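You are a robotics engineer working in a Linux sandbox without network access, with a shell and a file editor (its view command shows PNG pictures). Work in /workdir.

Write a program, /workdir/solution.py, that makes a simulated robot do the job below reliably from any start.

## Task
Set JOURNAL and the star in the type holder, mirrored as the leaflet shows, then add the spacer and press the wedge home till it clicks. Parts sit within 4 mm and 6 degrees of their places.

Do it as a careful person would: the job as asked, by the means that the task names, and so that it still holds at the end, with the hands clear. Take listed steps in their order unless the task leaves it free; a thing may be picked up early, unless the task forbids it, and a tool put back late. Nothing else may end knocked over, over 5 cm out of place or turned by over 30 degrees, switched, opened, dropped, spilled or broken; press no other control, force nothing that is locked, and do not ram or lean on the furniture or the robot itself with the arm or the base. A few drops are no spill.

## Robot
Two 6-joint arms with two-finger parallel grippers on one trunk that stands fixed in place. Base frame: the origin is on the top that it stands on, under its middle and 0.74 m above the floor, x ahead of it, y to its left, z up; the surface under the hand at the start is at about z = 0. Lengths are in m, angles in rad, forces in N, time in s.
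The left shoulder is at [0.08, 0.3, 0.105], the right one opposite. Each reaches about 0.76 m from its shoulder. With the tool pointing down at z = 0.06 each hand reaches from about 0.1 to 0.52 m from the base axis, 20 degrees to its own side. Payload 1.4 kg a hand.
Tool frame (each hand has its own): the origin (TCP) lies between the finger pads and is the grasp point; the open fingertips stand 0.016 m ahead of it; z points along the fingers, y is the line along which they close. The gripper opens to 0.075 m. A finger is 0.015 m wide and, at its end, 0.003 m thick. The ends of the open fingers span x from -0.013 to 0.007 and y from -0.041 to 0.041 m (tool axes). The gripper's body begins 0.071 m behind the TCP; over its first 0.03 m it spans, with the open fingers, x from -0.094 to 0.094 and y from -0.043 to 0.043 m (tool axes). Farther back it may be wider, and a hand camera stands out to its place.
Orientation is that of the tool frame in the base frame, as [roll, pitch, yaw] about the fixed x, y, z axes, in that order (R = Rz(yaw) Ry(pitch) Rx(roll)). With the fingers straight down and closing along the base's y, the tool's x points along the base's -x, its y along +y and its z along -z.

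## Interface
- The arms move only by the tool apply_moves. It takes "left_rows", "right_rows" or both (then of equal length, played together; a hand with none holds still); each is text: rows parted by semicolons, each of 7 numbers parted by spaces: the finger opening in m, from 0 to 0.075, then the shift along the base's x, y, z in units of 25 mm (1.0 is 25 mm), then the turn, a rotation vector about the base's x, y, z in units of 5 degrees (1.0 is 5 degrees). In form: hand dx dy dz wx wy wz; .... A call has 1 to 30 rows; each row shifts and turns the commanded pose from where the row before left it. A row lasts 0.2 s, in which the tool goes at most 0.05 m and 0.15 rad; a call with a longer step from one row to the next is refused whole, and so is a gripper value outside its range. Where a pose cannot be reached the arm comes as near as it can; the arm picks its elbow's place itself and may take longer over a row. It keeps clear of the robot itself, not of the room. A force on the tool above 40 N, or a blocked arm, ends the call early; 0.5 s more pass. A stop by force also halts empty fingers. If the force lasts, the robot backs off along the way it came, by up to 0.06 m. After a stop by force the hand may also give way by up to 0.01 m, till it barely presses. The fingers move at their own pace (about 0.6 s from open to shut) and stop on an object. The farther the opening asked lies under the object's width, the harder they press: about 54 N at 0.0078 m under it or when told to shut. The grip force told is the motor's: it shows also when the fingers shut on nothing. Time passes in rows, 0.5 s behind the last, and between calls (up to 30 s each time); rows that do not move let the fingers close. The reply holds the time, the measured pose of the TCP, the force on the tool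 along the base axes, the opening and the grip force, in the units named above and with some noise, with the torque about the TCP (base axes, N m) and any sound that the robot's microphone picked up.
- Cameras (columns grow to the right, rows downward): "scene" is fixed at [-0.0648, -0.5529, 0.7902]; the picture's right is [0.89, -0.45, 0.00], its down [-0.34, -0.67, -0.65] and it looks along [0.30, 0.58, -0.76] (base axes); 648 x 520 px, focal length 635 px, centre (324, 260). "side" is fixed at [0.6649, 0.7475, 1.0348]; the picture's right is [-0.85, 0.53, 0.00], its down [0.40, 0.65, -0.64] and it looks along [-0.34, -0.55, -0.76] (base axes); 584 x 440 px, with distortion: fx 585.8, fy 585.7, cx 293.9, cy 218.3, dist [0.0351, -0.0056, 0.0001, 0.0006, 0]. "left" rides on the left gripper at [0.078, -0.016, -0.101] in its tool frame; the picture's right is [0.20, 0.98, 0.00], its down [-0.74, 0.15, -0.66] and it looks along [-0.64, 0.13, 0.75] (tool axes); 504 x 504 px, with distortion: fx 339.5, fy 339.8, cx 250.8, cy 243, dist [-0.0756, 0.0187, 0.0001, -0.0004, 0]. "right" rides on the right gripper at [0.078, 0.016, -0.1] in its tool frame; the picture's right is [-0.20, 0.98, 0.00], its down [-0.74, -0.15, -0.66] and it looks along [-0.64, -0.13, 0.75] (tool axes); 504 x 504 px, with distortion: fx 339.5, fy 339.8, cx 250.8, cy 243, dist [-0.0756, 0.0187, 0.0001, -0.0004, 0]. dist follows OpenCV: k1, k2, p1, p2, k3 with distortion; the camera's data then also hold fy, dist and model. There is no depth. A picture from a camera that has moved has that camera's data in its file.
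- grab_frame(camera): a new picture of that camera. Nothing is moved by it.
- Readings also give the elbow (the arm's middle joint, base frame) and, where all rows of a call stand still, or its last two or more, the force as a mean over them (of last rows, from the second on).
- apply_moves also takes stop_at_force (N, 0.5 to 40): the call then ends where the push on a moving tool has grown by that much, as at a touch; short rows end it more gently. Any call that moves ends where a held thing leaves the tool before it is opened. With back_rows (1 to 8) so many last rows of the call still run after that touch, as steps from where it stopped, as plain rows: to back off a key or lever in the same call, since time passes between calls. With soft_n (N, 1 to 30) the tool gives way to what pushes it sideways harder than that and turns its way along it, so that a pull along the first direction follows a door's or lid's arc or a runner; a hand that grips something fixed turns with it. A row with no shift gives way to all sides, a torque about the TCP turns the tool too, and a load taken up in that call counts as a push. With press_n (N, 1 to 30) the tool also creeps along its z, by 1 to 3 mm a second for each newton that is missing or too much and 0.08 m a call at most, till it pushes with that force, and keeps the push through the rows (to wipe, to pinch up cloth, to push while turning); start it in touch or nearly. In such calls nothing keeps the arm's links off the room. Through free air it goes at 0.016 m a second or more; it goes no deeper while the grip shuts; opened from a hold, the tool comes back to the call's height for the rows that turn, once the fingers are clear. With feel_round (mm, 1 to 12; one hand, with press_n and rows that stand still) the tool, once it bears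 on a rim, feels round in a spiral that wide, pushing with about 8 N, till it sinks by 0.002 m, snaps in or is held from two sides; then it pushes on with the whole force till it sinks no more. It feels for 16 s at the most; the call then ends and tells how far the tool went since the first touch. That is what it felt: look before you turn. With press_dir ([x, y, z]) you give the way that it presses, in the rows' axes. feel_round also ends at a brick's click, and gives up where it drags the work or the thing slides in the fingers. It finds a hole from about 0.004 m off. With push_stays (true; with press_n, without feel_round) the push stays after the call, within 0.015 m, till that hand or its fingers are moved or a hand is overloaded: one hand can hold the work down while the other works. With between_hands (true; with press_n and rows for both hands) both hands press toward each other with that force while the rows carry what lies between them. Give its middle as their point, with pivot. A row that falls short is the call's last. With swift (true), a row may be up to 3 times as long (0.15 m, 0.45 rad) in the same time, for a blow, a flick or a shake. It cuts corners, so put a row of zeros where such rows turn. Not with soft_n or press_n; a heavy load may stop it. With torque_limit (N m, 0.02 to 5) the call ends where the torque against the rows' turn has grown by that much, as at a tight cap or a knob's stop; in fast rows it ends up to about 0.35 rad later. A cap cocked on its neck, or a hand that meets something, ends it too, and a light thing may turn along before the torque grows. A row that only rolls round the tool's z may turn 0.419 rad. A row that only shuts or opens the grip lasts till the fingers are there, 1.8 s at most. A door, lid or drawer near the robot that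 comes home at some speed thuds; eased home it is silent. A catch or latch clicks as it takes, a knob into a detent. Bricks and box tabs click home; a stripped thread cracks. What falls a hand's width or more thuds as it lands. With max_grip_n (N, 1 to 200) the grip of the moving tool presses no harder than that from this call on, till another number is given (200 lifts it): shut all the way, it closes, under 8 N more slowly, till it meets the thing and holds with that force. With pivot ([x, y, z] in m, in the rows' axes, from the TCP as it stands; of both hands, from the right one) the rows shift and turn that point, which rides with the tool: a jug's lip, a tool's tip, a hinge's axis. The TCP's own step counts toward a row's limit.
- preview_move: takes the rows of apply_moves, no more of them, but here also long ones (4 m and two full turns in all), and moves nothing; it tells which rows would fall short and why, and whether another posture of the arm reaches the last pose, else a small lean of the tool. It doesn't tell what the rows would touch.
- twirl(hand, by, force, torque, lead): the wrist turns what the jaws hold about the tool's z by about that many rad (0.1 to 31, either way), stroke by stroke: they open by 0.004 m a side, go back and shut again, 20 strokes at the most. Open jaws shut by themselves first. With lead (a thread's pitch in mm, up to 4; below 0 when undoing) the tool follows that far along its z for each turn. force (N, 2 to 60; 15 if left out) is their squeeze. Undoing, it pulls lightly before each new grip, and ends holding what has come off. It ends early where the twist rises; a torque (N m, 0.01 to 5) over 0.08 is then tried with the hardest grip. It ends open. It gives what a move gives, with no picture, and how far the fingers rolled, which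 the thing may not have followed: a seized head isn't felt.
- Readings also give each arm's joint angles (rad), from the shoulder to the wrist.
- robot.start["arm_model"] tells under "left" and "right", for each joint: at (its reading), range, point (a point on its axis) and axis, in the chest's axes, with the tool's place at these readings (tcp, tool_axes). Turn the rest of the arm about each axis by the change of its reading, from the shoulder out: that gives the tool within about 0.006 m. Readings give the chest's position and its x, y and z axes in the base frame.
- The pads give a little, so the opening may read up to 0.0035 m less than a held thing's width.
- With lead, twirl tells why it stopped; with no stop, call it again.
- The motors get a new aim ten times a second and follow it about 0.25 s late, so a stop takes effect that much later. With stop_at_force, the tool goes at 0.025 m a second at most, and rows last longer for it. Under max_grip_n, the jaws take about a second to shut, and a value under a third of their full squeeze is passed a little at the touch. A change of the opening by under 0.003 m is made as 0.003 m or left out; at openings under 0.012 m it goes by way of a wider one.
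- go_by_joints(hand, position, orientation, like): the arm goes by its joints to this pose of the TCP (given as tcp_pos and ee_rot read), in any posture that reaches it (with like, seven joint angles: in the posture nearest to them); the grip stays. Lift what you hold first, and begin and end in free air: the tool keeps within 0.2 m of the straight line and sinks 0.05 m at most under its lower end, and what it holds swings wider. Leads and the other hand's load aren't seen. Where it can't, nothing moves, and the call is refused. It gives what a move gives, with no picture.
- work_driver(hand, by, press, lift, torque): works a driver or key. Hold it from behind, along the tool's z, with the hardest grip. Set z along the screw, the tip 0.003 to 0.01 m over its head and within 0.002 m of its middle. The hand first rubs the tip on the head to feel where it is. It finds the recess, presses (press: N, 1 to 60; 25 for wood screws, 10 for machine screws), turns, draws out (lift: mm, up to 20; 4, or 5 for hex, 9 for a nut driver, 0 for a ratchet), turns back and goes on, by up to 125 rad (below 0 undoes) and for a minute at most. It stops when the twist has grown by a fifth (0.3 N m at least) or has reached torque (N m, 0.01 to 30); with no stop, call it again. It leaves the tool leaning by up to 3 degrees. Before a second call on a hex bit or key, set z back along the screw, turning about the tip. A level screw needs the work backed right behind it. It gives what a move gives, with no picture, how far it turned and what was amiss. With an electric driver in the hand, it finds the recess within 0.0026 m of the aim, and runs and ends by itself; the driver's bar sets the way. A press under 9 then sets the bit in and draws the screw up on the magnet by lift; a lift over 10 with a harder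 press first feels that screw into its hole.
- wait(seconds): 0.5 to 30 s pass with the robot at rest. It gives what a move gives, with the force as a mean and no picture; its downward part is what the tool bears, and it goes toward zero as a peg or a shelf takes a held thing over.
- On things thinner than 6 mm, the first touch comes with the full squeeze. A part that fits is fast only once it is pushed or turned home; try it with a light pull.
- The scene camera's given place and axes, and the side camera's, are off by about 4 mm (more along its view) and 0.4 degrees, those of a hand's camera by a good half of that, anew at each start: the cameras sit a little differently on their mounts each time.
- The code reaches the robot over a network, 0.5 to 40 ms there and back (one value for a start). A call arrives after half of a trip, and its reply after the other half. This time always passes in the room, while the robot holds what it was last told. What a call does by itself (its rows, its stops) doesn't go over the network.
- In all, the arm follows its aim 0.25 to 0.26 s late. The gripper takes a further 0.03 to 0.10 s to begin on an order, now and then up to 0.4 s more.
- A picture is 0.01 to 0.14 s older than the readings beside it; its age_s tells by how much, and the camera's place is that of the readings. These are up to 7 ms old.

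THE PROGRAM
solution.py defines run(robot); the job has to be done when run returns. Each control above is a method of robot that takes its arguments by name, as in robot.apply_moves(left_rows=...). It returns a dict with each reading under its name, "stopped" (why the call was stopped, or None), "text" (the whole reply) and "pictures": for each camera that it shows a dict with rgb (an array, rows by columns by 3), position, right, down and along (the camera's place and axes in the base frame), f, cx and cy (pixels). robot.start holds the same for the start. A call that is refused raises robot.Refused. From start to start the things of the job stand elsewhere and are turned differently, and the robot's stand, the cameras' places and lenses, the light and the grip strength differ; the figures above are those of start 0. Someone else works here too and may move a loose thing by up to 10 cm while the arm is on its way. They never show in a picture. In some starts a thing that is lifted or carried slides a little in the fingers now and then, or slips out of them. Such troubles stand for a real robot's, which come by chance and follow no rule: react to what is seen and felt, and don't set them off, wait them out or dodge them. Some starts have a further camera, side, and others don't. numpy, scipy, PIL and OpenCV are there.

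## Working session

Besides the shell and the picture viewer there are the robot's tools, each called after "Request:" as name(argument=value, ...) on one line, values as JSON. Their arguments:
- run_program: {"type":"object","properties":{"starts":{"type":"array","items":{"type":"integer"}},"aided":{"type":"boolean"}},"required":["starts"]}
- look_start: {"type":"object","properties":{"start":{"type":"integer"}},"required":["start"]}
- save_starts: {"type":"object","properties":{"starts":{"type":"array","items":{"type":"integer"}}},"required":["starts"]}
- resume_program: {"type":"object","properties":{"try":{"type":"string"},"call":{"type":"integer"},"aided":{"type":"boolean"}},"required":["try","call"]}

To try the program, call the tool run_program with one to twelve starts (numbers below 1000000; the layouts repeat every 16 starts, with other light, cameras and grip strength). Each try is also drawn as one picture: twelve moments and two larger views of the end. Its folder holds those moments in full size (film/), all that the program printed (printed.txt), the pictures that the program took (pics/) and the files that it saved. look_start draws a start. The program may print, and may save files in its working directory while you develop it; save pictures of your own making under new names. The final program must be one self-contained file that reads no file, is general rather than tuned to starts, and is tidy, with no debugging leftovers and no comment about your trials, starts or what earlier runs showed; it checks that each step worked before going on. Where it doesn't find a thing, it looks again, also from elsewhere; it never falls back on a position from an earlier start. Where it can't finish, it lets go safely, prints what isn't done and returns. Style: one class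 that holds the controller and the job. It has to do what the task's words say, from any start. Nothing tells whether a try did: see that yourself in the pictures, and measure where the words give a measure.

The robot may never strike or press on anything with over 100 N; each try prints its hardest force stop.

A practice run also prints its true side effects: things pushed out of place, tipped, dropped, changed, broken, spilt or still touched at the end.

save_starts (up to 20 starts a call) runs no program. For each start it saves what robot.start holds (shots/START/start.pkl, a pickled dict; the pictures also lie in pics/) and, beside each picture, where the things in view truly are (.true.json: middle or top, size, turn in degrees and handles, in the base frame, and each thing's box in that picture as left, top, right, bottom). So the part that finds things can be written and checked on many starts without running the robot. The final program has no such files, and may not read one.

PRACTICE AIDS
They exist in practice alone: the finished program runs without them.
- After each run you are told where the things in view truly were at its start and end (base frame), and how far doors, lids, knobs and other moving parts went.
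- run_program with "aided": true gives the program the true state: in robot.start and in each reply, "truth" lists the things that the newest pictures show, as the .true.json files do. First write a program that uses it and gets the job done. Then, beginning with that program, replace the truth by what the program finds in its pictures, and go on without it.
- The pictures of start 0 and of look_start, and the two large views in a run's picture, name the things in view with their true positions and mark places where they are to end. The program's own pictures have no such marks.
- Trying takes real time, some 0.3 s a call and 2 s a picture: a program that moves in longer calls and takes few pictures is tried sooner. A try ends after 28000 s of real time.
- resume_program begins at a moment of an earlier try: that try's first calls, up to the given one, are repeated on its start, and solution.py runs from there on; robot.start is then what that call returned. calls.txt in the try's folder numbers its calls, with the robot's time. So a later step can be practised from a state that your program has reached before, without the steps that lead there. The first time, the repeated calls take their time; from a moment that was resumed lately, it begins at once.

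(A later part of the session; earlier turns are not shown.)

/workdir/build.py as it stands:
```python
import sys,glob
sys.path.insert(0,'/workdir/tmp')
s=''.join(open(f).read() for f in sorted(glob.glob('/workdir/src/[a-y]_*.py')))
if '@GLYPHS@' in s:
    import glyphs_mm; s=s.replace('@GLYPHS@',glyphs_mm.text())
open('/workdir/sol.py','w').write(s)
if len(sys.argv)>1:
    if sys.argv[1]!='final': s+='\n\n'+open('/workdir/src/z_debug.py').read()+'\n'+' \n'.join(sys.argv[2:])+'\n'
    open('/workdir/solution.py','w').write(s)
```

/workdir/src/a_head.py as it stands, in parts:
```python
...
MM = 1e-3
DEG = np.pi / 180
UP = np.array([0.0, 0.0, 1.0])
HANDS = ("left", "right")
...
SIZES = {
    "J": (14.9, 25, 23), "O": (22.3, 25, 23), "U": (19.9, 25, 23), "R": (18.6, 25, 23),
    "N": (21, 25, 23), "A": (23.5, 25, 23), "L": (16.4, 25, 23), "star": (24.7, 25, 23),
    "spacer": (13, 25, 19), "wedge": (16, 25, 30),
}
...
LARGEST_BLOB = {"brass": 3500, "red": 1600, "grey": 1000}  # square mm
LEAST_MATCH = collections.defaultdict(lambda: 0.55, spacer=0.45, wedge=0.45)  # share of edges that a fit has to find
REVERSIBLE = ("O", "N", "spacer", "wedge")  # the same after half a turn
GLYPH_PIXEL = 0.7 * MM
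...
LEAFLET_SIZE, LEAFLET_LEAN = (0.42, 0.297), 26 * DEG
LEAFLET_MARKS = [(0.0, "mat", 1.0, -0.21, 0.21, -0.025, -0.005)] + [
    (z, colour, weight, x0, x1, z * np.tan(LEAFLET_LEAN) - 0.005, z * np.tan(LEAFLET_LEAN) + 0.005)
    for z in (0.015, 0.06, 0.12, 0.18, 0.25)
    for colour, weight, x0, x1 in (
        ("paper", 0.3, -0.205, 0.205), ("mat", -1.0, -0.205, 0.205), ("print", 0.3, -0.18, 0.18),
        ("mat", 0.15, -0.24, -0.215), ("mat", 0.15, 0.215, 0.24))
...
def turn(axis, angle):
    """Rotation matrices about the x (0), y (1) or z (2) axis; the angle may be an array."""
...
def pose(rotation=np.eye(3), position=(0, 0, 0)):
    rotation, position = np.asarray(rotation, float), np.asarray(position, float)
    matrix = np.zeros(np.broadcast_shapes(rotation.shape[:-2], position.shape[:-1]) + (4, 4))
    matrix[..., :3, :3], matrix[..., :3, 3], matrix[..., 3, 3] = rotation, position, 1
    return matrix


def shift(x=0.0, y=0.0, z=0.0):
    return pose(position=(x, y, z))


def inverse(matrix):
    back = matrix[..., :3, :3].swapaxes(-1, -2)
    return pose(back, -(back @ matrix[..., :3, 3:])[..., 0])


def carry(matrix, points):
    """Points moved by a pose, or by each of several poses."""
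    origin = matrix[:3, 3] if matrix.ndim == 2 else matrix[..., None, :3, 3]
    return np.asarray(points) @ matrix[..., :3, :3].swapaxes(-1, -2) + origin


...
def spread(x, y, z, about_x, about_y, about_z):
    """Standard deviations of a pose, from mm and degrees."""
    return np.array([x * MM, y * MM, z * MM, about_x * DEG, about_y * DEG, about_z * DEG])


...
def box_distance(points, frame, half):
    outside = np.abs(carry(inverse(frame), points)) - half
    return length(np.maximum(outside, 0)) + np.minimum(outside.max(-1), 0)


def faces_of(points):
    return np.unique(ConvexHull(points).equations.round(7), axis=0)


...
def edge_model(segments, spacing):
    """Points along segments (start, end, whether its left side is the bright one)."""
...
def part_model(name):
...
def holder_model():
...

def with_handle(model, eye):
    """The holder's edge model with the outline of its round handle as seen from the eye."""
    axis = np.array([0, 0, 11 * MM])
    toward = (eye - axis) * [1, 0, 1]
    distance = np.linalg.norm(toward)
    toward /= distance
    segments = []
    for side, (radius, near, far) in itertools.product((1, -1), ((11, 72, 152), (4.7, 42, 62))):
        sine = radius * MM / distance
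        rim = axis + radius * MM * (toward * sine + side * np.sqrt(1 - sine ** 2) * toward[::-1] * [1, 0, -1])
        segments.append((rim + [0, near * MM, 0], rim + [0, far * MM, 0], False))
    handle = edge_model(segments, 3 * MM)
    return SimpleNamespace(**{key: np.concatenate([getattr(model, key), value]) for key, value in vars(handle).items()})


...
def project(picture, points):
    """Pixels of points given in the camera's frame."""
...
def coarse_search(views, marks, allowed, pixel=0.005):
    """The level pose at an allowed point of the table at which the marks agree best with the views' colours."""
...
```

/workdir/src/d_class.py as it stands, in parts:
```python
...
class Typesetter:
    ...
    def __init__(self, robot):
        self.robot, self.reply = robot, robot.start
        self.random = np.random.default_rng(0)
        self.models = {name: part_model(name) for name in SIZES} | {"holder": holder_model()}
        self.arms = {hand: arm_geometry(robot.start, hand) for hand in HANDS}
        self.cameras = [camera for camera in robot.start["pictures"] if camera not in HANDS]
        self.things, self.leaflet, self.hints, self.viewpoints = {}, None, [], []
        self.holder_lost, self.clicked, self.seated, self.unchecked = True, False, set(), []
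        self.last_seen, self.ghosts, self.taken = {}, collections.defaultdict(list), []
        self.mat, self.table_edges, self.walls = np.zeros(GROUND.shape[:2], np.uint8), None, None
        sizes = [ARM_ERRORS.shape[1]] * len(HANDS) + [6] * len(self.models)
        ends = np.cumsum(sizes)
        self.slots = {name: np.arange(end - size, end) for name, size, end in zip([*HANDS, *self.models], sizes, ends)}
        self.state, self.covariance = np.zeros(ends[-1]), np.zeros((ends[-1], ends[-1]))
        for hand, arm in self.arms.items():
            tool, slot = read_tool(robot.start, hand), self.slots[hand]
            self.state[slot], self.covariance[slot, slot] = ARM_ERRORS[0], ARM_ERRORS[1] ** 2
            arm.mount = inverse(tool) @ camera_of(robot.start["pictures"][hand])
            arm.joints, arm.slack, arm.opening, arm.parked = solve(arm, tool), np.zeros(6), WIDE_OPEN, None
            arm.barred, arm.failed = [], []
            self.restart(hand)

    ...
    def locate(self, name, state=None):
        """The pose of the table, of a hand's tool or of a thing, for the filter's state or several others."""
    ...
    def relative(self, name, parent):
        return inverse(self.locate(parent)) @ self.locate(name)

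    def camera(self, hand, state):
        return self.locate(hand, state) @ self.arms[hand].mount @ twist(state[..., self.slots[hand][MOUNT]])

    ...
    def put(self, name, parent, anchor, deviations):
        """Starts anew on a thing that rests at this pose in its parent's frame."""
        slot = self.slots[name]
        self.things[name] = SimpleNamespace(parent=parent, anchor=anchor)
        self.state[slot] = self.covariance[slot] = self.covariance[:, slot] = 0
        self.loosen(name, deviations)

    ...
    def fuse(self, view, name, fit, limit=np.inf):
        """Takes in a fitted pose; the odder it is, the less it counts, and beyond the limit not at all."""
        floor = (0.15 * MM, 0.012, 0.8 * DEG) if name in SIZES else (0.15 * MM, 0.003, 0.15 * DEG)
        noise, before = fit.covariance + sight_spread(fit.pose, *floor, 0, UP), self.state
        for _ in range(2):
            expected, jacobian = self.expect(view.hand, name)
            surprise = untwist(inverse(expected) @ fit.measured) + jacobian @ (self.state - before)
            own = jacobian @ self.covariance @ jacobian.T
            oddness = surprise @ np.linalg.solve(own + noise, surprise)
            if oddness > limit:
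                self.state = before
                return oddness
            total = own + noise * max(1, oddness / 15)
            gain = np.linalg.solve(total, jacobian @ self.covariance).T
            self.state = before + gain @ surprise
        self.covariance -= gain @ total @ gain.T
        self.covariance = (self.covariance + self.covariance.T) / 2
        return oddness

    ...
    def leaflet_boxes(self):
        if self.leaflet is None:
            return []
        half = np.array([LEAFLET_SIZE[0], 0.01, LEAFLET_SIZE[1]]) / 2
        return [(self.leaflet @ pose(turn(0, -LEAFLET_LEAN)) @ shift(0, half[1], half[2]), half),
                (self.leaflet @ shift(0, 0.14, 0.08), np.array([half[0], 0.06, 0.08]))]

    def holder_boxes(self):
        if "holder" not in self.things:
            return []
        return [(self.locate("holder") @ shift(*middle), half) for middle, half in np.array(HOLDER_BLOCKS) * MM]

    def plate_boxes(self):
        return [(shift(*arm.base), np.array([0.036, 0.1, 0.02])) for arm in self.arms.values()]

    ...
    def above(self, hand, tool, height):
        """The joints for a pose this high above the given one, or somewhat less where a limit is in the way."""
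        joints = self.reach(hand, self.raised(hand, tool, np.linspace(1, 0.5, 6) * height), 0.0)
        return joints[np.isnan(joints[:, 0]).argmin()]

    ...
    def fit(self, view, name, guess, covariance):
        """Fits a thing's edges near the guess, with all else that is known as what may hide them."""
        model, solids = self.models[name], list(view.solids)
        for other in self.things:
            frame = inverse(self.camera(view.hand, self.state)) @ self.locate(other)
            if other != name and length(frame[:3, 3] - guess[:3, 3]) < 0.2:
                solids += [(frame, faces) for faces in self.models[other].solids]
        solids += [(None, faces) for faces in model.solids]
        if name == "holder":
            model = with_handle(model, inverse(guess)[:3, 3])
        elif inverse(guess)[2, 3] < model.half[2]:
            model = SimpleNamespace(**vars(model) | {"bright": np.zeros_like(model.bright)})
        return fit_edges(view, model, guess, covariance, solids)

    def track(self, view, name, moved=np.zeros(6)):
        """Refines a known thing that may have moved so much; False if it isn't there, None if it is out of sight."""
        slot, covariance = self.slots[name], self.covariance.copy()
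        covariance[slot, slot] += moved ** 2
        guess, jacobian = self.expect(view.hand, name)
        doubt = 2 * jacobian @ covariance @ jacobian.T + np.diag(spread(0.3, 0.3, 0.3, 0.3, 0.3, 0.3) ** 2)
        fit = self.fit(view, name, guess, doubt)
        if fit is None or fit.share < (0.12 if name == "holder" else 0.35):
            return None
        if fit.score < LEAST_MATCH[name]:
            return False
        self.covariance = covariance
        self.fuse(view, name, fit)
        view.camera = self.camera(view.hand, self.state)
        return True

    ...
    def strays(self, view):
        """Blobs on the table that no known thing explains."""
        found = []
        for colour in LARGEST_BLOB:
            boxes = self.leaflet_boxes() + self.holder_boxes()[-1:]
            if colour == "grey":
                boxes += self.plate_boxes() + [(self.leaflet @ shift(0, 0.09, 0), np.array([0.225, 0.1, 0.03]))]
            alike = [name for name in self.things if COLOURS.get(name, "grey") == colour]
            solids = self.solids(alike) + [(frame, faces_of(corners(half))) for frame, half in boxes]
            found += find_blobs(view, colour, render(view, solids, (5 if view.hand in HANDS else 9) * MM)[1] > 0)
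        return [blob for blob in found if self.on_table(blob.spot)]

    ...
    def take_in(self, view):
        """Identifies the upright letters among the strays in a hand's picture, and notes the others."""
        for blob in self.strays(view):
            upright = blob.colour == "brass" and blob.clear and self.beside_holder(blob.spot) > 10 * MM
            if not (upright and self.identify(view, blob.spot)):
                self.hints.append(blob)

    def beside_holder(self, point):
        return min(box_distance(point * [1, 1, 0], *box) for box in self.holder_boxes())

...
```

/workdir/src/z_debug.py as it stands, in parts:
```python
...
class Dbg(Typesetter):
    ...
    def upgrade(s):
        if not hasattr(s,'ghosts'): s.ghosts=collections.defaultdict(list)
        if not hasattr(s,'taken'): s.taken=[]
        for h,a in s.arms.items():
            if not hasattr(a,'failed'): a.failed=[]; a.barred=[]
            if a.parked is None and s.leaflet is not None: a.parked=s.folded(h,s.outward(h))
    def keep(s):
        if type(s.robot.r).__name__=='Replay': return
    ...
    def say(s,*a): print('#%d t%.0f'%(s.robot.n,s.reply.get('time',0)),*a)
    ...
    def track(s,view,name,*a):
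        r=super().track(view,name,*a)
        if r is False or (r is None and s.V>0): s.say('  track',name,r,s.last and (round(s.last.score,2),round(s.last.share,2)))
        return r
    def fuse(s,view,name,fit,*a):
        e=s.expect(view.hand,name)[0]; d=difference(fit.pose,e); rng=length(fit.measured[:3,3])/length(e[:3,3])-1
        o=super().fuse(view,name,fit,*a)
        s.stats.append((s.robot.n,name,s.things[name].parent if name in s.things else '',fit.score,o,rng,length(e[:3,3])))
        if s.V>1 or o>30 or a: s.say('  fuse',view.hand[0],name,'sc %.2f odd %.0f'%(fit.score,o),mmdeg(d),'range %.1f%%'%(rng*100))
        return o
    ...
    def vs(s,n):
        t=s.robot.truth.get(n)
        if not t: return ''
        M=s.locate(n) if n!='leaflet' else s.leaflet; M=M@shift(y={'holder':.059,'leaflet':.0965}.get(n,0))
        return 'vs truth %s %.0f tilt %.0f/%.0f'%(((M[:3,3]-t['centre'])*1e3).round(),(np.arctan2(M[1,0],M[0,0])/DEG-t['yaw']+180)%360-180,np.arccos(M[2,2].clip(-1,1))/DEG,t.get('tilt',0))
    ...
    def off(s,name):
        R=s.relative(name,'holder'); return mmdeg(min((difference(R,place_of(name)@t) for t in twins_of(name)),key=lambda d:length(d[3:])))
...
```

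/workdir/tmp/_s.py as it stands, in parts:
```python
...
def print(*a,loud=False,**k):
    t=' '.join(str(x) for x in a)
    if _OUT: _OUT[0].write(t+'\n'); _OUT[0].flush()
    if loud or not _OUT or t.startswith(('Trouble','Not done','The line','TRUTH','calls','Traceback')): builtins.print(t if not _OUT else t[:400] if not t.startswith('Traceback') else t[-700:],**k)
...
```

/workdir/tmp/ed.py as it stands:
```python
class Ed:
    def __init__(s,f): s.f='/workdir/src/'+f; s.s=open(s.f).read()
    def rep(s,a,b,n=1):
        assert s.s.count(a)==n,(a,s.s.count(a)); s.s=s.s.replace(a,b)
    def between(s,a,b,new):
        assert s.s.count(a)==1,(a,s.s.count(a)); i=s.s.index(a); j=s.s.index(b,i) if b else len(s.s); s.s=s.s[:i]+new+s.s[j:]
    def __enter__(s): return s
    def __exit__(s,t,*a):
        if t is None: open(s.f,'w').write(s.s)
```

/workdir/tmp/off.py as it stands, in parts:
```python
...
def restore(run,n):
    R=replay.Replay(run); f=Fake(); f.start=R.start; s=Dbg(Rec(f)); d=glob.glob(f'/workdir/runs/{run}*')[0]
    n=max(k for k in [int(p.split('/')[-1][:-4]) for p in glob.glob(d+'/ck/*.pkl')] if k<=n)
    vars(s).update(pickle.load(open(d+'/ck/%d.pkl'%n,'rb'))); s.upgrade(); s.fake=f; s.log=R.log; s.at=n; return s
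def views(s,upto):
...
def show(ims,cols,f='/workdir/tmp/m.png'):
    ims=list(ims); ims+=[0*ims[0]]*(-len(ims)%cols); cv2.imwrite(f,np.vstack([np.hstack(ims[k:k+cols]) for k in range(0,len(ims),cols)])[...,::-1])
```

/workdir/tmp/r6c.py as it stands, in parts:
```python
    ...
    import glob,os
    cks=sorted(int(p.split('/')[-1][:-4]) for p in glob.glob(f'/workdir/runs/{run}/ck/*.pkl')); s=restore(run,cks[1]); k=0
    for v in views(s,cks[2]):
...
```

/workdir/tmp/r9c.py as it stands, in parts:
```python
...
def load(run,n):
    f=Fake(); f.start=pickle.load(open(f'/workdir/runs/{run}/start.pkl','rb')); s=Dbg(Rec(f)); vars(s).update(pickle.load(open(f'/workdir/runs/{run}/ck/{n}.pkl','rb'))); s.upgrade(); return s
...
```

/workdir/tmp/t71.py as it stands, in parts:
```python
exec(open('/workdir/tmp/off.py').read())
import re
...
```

View /workdir/tmp/m.png

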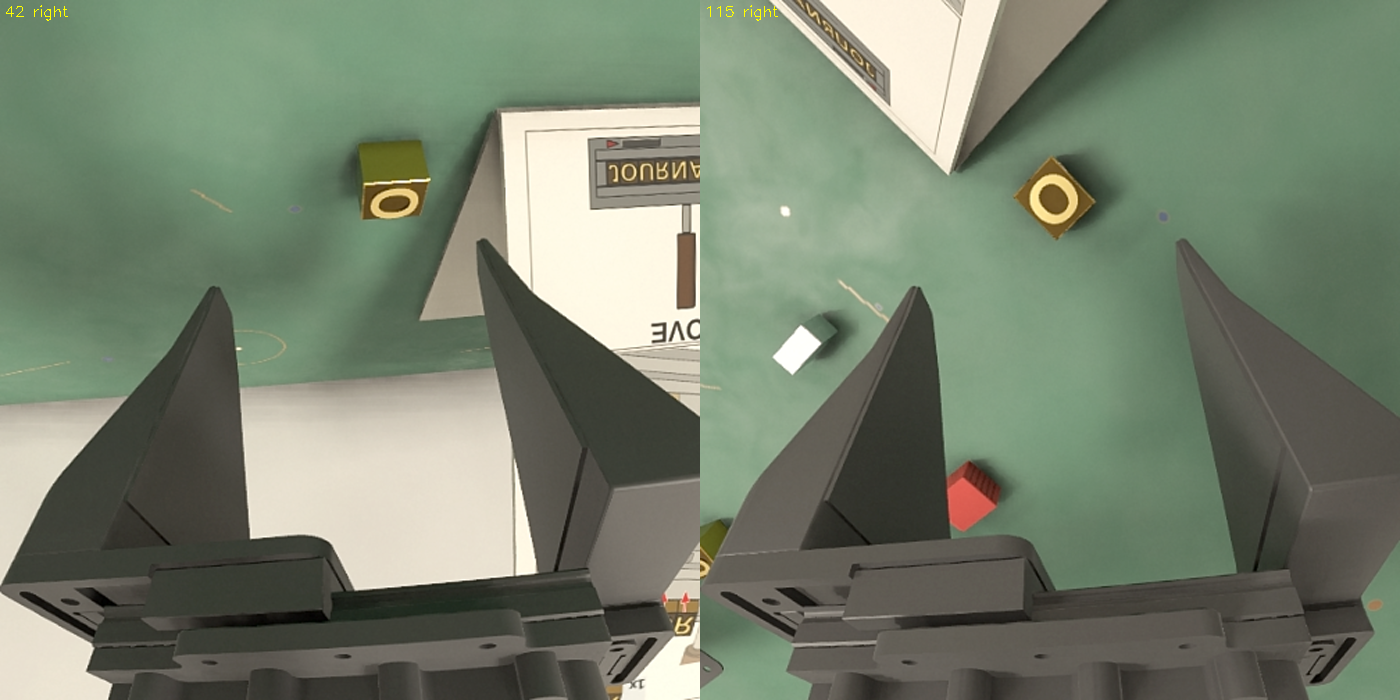

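```bash
cd /workdir && grep -h "survey done" runs/03[01]_*/v.txt | cut -c1-150; ls runs | grep "^03[01]" | tr '\n' ' '; grep -n "leaflet\|LEAFLET" src/*.py | cut -c1-170; python3 - <<'EOF'
import pickle,glob,collections
c=collections.Counter()
for f in sorted(glob.glob('/workdir/runs/03[01]_*/start.pkl')):
    st=pickle.load(open(f,'rb')); t=[t for t in st['truth'] if 'leaflet' in t['name']]
    print(f.split('/')[-2],list(st['pictures']),t[0]['size'] if t else None)
EOF
```

```text
#39 t47 survey done; outward [70, 70] vs truth [ -6.   3. -12.] -0 tilt 0/0 | vs truth [   2.    5. -133.] -0 tilt 0/0
#38 t45 survey done; outward [70, 70] vs truth [ -6.   2. -12.] 1 tilt 0/0 | vs truth [  -2.    4. -133.] 1 tilt 0/0
#38 t44 survey done; outward [70, 70] vs truth [  5.  -2. -12.] -1 tilt 0/0 | vs truth [  -2.    5. -133.] 1 tilt 0/0
#38 t47 survey done; outward [70, 70] vs truth [  1.  -9. -12.] -1 tilt 0/0 | vs truth [   8.   -3. -133.] 1 tilt 0/0
#39 t46 survey done; outward [70, 70] vs truth [  6.   6. -12.] 3 tilt 0/0 | vs truth [  -3.    2. -133.] -1 tilt 0/0
#38 t47 survey done; outward [20, 70] vs truth [ -9.  11. -12.] 2 tilt 0/0 | vs truth [  -1.    4. -133.] -1 tilt 0/0
#38 t42 survey done; outward [10, 70] vs truth [ -2.   3. -12.] -1 tilt 0/0 | vs truth [  -5.   11. -133.] 1 tilt 0/0
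#39 t46 survey done; outward [70, 70] vs truth [  3.   6. -12.] 1 tilt 0/0 | vs truth [   7.   -4. -133.] 1 tilt 0/0
#38 t42 survey done; outward [70, 70] vs truth [  1.   3. -12.] -0 tilt 0/0 | vs truth [  -2.    3. -133.] -1 tilt 0/0
#38 t47 survey done; outward [20, 70] vs truth [ -9.  13. -12.] 3 tilt 0/0 | vs truth [  -1.    4. -133.] -1 tilt 0/0
#38 t45 survey done; outward [70, 70] vs truth [ -1.   4. -12.] 1 tilt 0/0 | vs truth [  -7.   15. -133.] -1 tilt 0/0
#38 t45 survey done; outward [70, 70] vs truth [ -7.   1. -12.] -0 tilt 0/0 | vs truth [  -4.   -2. -133.] -0 tilt 0/0
#38 t48 survey done; outward [70, 70] vs truth [ -9.   2. -12.] -0 tilt 0/0 | vs truth [  -3.  -14. -133.] 1 tilt 0/0
#38 t43 survey done; outward [10, 70] vs truth [  4.  27. -12.] 3 tilt 0/0 | vs truth [   3.   -1. -133.] 0 tilt 0/0
#162 t226 survey done; outward [70, 70] vs truth [ -4.   0. -12.] 0 tilt 0/0 | vs truth [  -9.   24. -133.] -1 tilt 0/0
#38 t42 survey done; outward [70, 0] vs truth [ 19.   6. -12.] 1 tilt 0/0 | vs truth [   5.    6. -133.] -1 tilt 0/0
030_start0 030_start15 030_start17 030_start18 030_start4 030_start7 031_start19 031_start20 031_start21 031_start23 031_start24 031_start25 031_start26 031_start27 031_start28 031_start29 src/a_head.py:24:# The line in the leaflet's order, with each part's size (mm) along the channel, across it and up.
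src/a_head.py:59:LEAFLET_SIZE, LEAFLET_LEAN = (0.42, 0.297), 26 * DEG
src/a_head.py:60:LEAFLET_MARKS = [(0.0, "mat", 1.0, -0.21, 0.21, -0.025, -0.005)] + [
src/a_head.py:61:    (z, colour, weight, x0, x1, z * np.tan(LEAFLET_LEAN) - 0.005, z * np.tan(LEAFLET_LEAN) + 0.005)
src/a_head.py:243:    """The part's pose in the holder: the leaflet spreads the line evenly over the channel."""
src/d_class.py:14:        self.things, self.leaflet, self.hints, self.viewpoints = {}, None, [], []
src/d_class.py:135:    def leaflet_boxes(self):
src/d_class.py:136:        if self.leaflet is None:
src/d_class.py:138:        half = np.array([LEAFLET_SIZE[0], 0.01, LEAFLET_SIZE[1]]) / 2
src/d_class.py:139:        return [(self.leaflet @ pose(turn(0, -LEAFLET_LEAN)) @ shift(0, half[1], half[2]), half),
src/d_class.py:140:                (self.leaflet @ shift(0, 0.14, 0.08), np.array([half[0], 0.06, 0.08]))]
src/d_class.py:176:                 for box in self.leaflet_boxes() + self.plate_boxes()]
src/d_class.py:494:            boxes = self.leaflet_boxes() + self.holder_boxes()[-1:]
src/d_class.py:496:                boxes += self.plate_boxes() + [(self.leaflet @ shift(0, 0.09, 0), np.array([0.225, 0.1, 0.03]))]
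src/d_class.py:643:        self.leaflet = coarse_search(views, LEAFLET_MARKS, self.on_table, 0.01)
src/d_class.py:715:                      + [box_distance(spots, *box) - 0.06 for box in self.leaflet_boxes()]
src/d_class.py:1015:        steps = [("survey the table", self.survey)] * (self.leaflet is None)
src/z_debug.py:6:    return 'holder' if 'holder' in n else 'leaflet' if 'leaflet' in n else 'spacer' if 'spacer' in n else 'wedge' if 'wedge' in n else _W.get(round(t['si
src/z_debug.py:36:            if a.parked is None and s.leaflet is not None: a.parked=s.folded(h,s.outward(h))
src/z_debug.py:92:        M=s.locate(n) if n!='leaflet' else s.leaflet; M=M@shift(y={'holder':.059,'leaflet':.0965}.get(n,0))
src/z_debug.py:95:        super().survey(); s.say('survey done; outward',[round(s.outward(h)/DEG) for h in HANDS],s.vs('holder'),'|',s.vs('leaflet'))
030_start0 ['scene', 'right', 'left', 'side'] [0.42, 0.193, 0.265]
030_start15 ['scene', 'right', 'left', 'side'] [0.42, 0.193, 0.265]
030_start17 ['scene', 'right', 'left', 'side'] [0.42, 0.193, 0.265]
030_start18 ['scene', 'right', 'left', 'side'] None
030_start4 ['scene', 'right', 'left', 'side'] [0.42, 0.193, 0.265]
030_start7 ['scene', 'right', 'left', 'side'] None
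031_start19 ['scene', 'right', 'left', 'side'] [0.42, 0.193, 0.265]
031_start20 ['scene', 'right', 'left', 'side'] [0.42, 0.193, 0.265]
031_start21 ['scene', 'right', 'left', 'side'] [0.42, 0.193, 0.265]
031_start23 ['scene', 'right', 'left', 'side'] None
031_start24 ['scene', 'right', 'left', 'side'] [0.42, 0.193, 0.265]
031_start25 ['scene', 'right', 'left', 'side'] [0.42, 0.193, 0.265]
031_start26 ['scene', 'right', 'left', 'side'] [0.42, 0.193, 0.265]
031_start27 ['scene', 'right', 'left', 'side'] [0.42, 0.193, 0.265]
031_start28 ['scene', 'right', 'left', 'side'] [0.42, 0.193, 0.265]
031_start29 ['scene', 'right', 'left', 'side'] [0.42, 0.193, 0.265]
```

View /workdir/runs/031_start23/film.png

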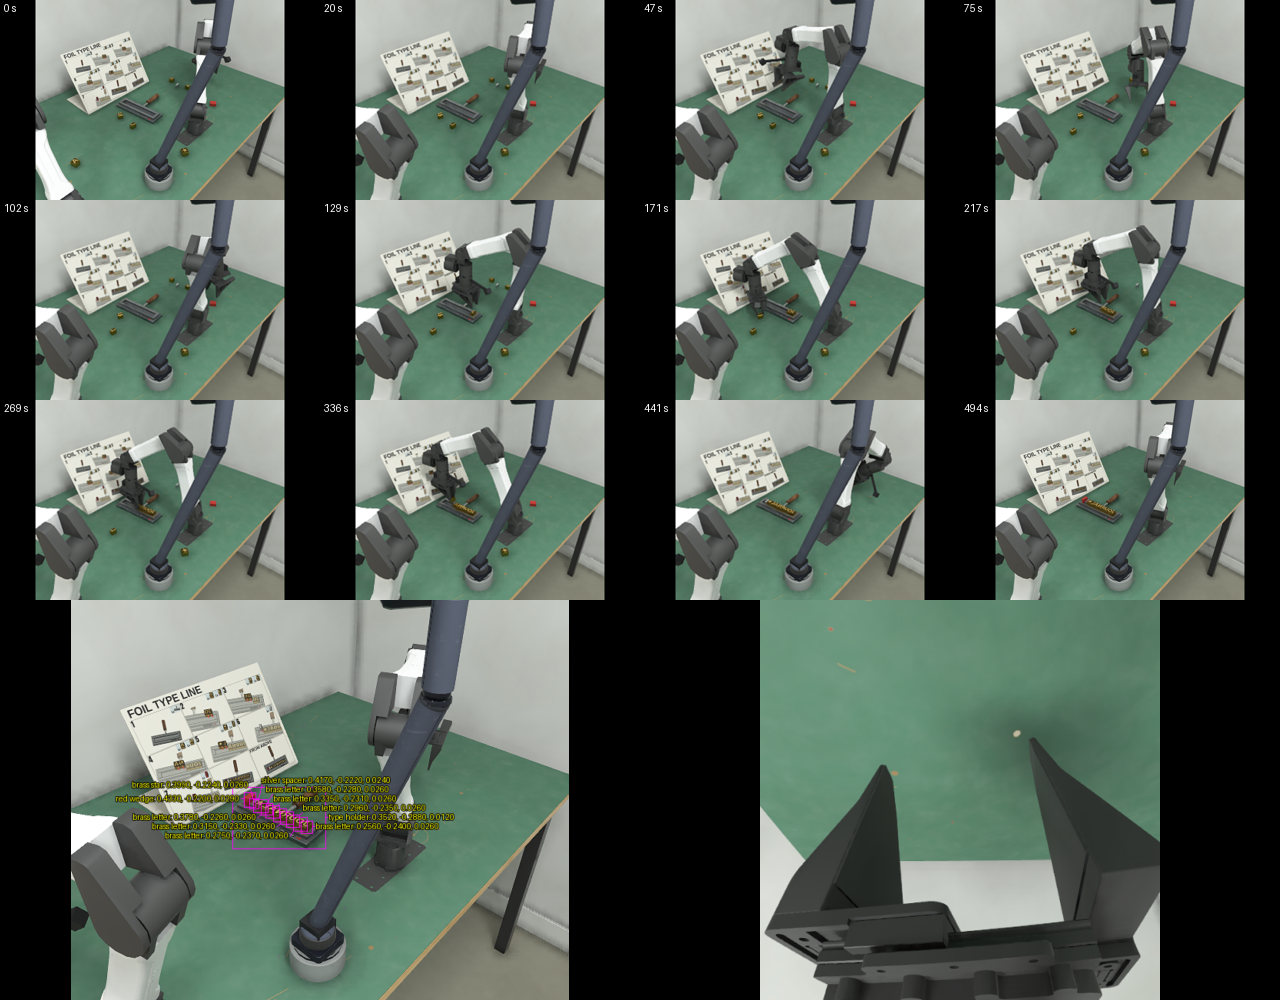

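```bash
cd /workdir && cp -r src src_c7a && cd tmp && cat > e73.py <<'EOF'
from ed import Ed
with Ed('a_head.py') as e:
    e.rep('''LEAST_MATCH = collections.defaultdict(lambda: 0.55, spacer=0.45, wedge=0.45)  # share of edges that a fit has to find
''','''# The share of a thing's edges that a fit has to find.
LEAST_MATCH = collections.defaultdict(lambda: 0.55, spacer=0.45, wedge=0.45, leaflet=0.45)
''')
    e.rep('''def with_handle(model, eye):''','''def leaflet_model():
    """The lower outline of the leaflet's stand, each edge with the stand on its left as seen from above."""
    x, foot, board = LEAFLET_SIZE[0] / 2, np.array([0, 0.19, 0]), turn(0, -LEAFLET_LEAN) @ UP
    left, right = np.array([(-x, 0, 0), (x, 0, 0)])
    lines = [(left, right), (right, right + foot), (left + foot, left), (right, right + 0.1 * board),
             (left + 0.1 * board, left)]
    model = edge_model([(*line, True) for line in lines], 3 * MM)
    model.solids = [faces_of([end + way for end in (left, right) for way in (0, foot, LEAFLET_SIZE[1] * board)])]
    return model


def with_handle(model, eye):''')
with Ed('d_class.py') as e:
    e.rep('''{"holder": holder_model()}''','''{"holder": holder_model(), "leaflet": leaflet_model()}''')
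    e.rep('''        self.models = {name: part_model(name) for name in SIZES} | {"holder": holder_model(), "leaflet": leaflet_model()}
''','''        self.models = {name: part_model(name) for name in SIZES}
        self.models |= {"holder": holder_model(), "leaflet": leaflet_model()}
''')
    e.rep('''self.things, self.leaflet, self.hints, self.viewpoints = {}, None, [], []''','''self.things, self.hints, self.viewpoints = {}, [], []''')
    e.rep('''        floor = (0.15 * MM, 0.012, 0.8 * DEG) if name in SIZES else (0.15 * MM, 0.003, 0.15 * DEG)
''','''        floor = ((0.15 * MM, 0.012, 0.8 * DEG) if name in SIZES else
                 (2 * MM, 0.015, 1.5 * DEG) if name == "leaflet" else (0.15 * MM, 0.003, 0.15 * DEG))
''')
    e.between('''        if self.leaflet is None:
            return []''','''    def holder_boxes''','''        if "leaflet" not in self.things:
            return []
        place, half = self.locate("leaflet"), np.array([LEAFLET_SIZE[0], 0.01, LEAFLET_SIZE[1]]) / 2
        return [(place @ pose(turn(0, -LEAFLET_LEAN)) @ shift(0, half[1], half[2]), half),
                (place @ shift(0, 0.14, 0.08), np.array([half[0], 0.06, 0.08]))]

''')
    e.rep('''        if name == "holder":
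            model = with_handle(model, inverse(guess)[:3, 3])
''','''        if name == "holder":
            model = with_handle(model, inverse(guess)[:3, 3])
        elif name == "leaflet":
            outline = cv2.GaussianBlur(np.dstack([2 - view.colours["mat"]] * 3), (0, 0), 1)
            view = SimpleNamespace(**vars(view) | {"image": outline})
''')
    e.rep('''(0.12 if name == "holder" else 0.35)''','''(0.35 if name in SIZES else 0.12)''')
    e.rep('''            if colour == "grey":
                boxes += self.plate_boxes() + [(self.leaflet @ shift(0, 0.09, 0), np.array([0.225, 0.1, 0.03]))]
''','''            if colour == "grey":
                boxes += self.plate_boxes() + [(self.locate("leaflet") @ shift(y=0.09), np.array([0.225, 0.1, 0.03]))]
''')
    e.rep('''        """Identifies the upright letters among the strays in a hand's picture, and notes the others."""
''','''        """Refines the leaflet if it is near, identifies the upright letters among the strays and notes the others."""
        if box_distance(view.camera[:3, 3], *self.leaflet_boxes()[0]) < 0.25:
            self.track(view, "leaflet", spread(1, 1, 0, 0, 0, 0.3))
''')
    e.rep('''        self.leaflet = coarse_search(views, LEAFLET_MARKS, self.on_table, 0.01)
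''','''        leaflet = coarse_search(views, LEAFLET_MARKS, self.on_table, 0.01)
        self.put("leaflet", "table", leaflet, spread(12, 12, 0.05, 0.02, 0.02, 1.5))
''')
    e.rep('''* (self.leaflet is None)''','''* ("leaflet" not in self.things)''')
with Ed('z_debug.py') as e:
    e.rep('''        if not hasattr(s,'taken'): s.taken=[]
''','''        if not hasattr(s,'taken'): s.taken=[]
        if 'leaflet' not in s.slots:
            n=len(s.state); s.slots['leaflet']=np.arange(n,n+6); s.state=np.r_[s.state,np.zeros(6)]; s.covariance=np.pad(s.covariance,(0,6))
            if s.leaflet is not None: s.put('leaflet','table',s.leaflet,spread(12,12,.05,.02,.02,1.5))
''')
    e.rep('''if a.parked is None and s.leaflet is not None:''','''if a.parked is None and 'leaflet' in s.things:''')
    e.rep('''M=s.locate(n) if n!='leaflet' else s.leaflet;''','''M=s.locate(n);''')
    e.rep('''if r is False or (r is None and s.V>0):''','''if name=='leaflet' and r: s.say('  leaflet',round(s.last.score,2),round(s.last.share,2),s.vs(name))
        if r is False or (r is None and s.V>0 and name!='leaflet'):''')
EOF
python3 e73.py; cd ..; python3 build.py
cat > tmp/t73.py <<'EOF'
exec(open('/workdir/tmp/off.py').read())
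Dbg.V=0; ims=[]
for run in sys.argv[1:]:
    ks=sorted(int(p.split('/')[-1][:-4]) for p in glob.glob(f'/workdir/runs/{run}/ck/*.pkl'))
    s=restore(run,ks[1]); print('=====',run,s.vs('leaflet'))
    for v in views(s,ks[min(4,len(ks)-1)]):
        if v.hand not in HANDS: continue
        near=box_distance(v.camera[:3,3],*s.leaflet_boxes()[0])<.25
        if s.beside_holder(v.camera[:3,3])<.2: s.track(v,'holder',spread(1.5,1.5,0,0,0,1))
        s.last=None; s.say=lambda *a:0; fits=[]; old=s.fit
        def fit(view,name,*a):
            f=old(view,name,*a)
            if name=='leaflet': fits.append(f)
            return f
        s.fit=fit; known=dict(s.things); s.take_in(v); del s.fit
        new=[n for n in SIZES if n in s.things and s.things[n] is not known.get(n)]
        if near and fits and fits[0] is not None:
            f=fits[0]; L=s.robot.truth.get('leaflet'); Lt=pose(turn(2,L['yaw']*DEG),np.array(L['centre'])*[1,1,0])@shift(y=-.0965)
            print(v.n,v.hand,'score %.2f share %.2f'%(f.score,f.share),'odd %.0f'%s.stats[-1-2*0][4] if s.stats else '',s.vs('leaflet')[9:25],[(n,((s.relative(n,'leaflet')[:2,3]-carry(inverse(Lt),s.robot.truth[n]['centre'])[:2])*1e3).round().tolist()) for n in new])
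            im=np.uint8(255*(v.image/v.image.max())**.7).copy()
            for q in project(v.picture,carry(f.pose,s.models['leaflet'].points)): cv2.circle(im,np.int32(q.clip(-999,999)),1,(255,0,0),-1)
            cv2.putText(im,'%s %d %.2f'%(run[-7:],v.n,f.score),(4,20),0,.7,(0,0,255),2); ims.append(cv2.resize(im,(300,300),interpolation=cv2.INTER_AREA))
show(ims[:20],5)
EOF
time python3 tmp/t73.py 031_start20 030_start4 030_start0 031_start28 031_start26 031_start25 031_start24 031_start19
```

```text
===== 031_start20 vs truth [   7.   -4. -133.] 1 tilt 0/0
42 right score 0.76 share 0.43 odd 1 [   8.   12. -13 [('O', [-3.0, -2.0])]
53 left score 0.84 share 0.50 odd 0 [   3.   15. -13 [('A', [-0.0, -2.0]), ('star', [-1.0, -2.0])]
70 right score 0.47 share 0.59 odd 3 [   1.   15. -13 []
===== 030_start4 vs truth [  -3.    2. -133.] -1 tilt 0/0
42 right score 0.73 share 0.54 odd 1 [   4.   11. -13 [('O', [-0.0, 2.0])]
53 left score 0.89 share 1.00 odd 6 [   4.   16. -13 [('A', [-1.0, -3.0])]
56 left score 0.73 share 0.60 odd 2 [   3.   17. -13 [('star', [-2.0, -4.0])]
76 right score 0.83 share 0.46 odd 1 [   3.   18. -13 []
===== 030_start0 vs truth [   2.    5. -133.] -0 tilt 0/0
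56 left score 0.63 share 0.43 odd 2 [   1.    2. -13 [('A', [7.0, 5.0])]
===== 031_start28 vs truth [  -9.   24. -133.] -1 tilt 0/0
===== 031_start26 vs truth [  -3.  -14. -133.] 1 tilt 0/0
===== 031_start25 vs truth [  -4.   -2. -133.] -0 tilt 0/0
50 left score 0.69 share 0.83 odd 1 [  -5.   -1. -13 [('L', [1.0, -2.0])]
===== 031_start24 vs truth [  -7.   15. -133.] -1 tilt 0/0
===== 031_start19 vs truth [  -5.   11. -133.] 1 tilt 0/0
87 right score 0.86 share 0.60 odd 4 [  -1.    1. -13 []
real	0m19.333s
user	0m35.651s
sys	0m0.297s
```

View /workdir/tmp/m.png

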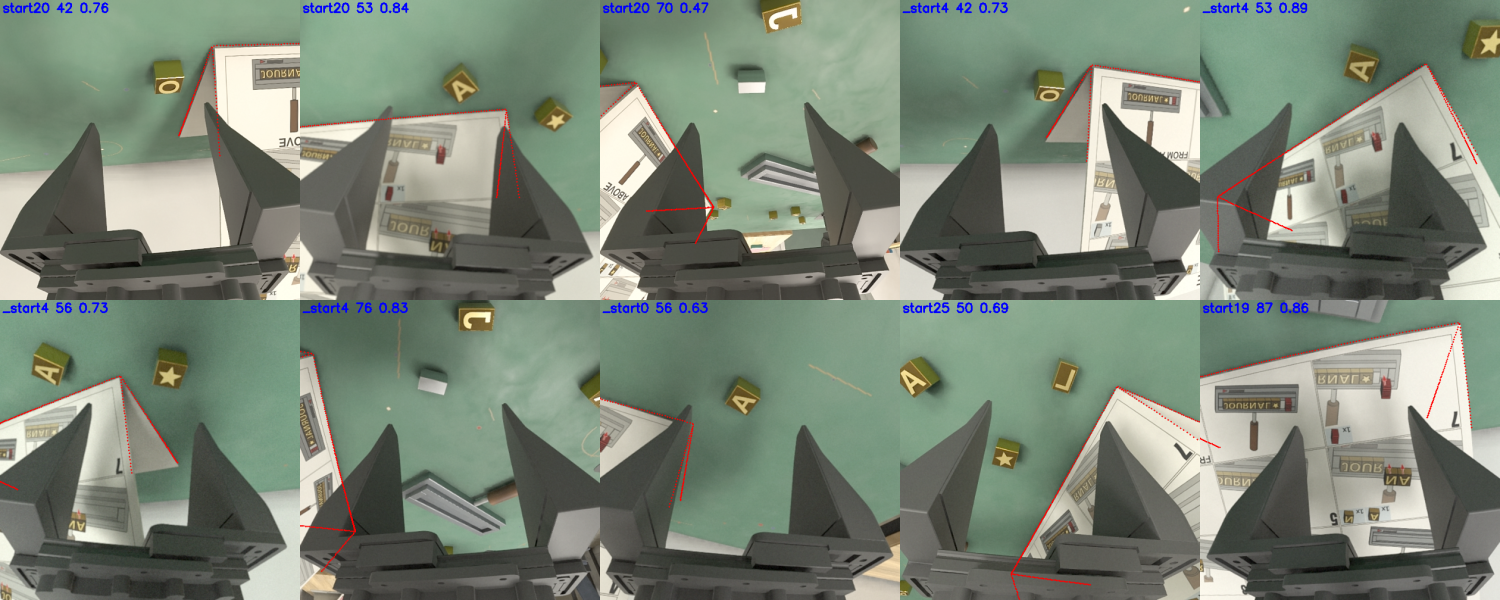

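```bash
cd /workdir && ls && wc -l src/*.py && ls runs | tail -20 && df -h . | tail -1
```

```text
body.py
build.py
kin0.py
mont.py
pics
replay.py
runs
shots
sol.py
solution.py
src
src_bak3
src_c7a
start0
t1.py
t10.py
t2.py
t3.py
t4.py
t5.py
t6.py
t7.py
t8.py
t9.py
tmp
vis0.py
   529 src/a_head.py
   145 src/b_find.py
   143 src/c_arm.py
  1071 src/d_class.py
   141 src/z_debug.py
  2029 total
026_start9
027_start9
028_start9
029_start9
030_start0
030_start15
030_start17
030_start18
030_start4
030_start7
031_start19
031_start20
031_start21
031_start23
031_start24
031_start25
031_start26
031_start27
031_start28
031_start29
/dev/vda        252G  6.9G   75G   9% /
```

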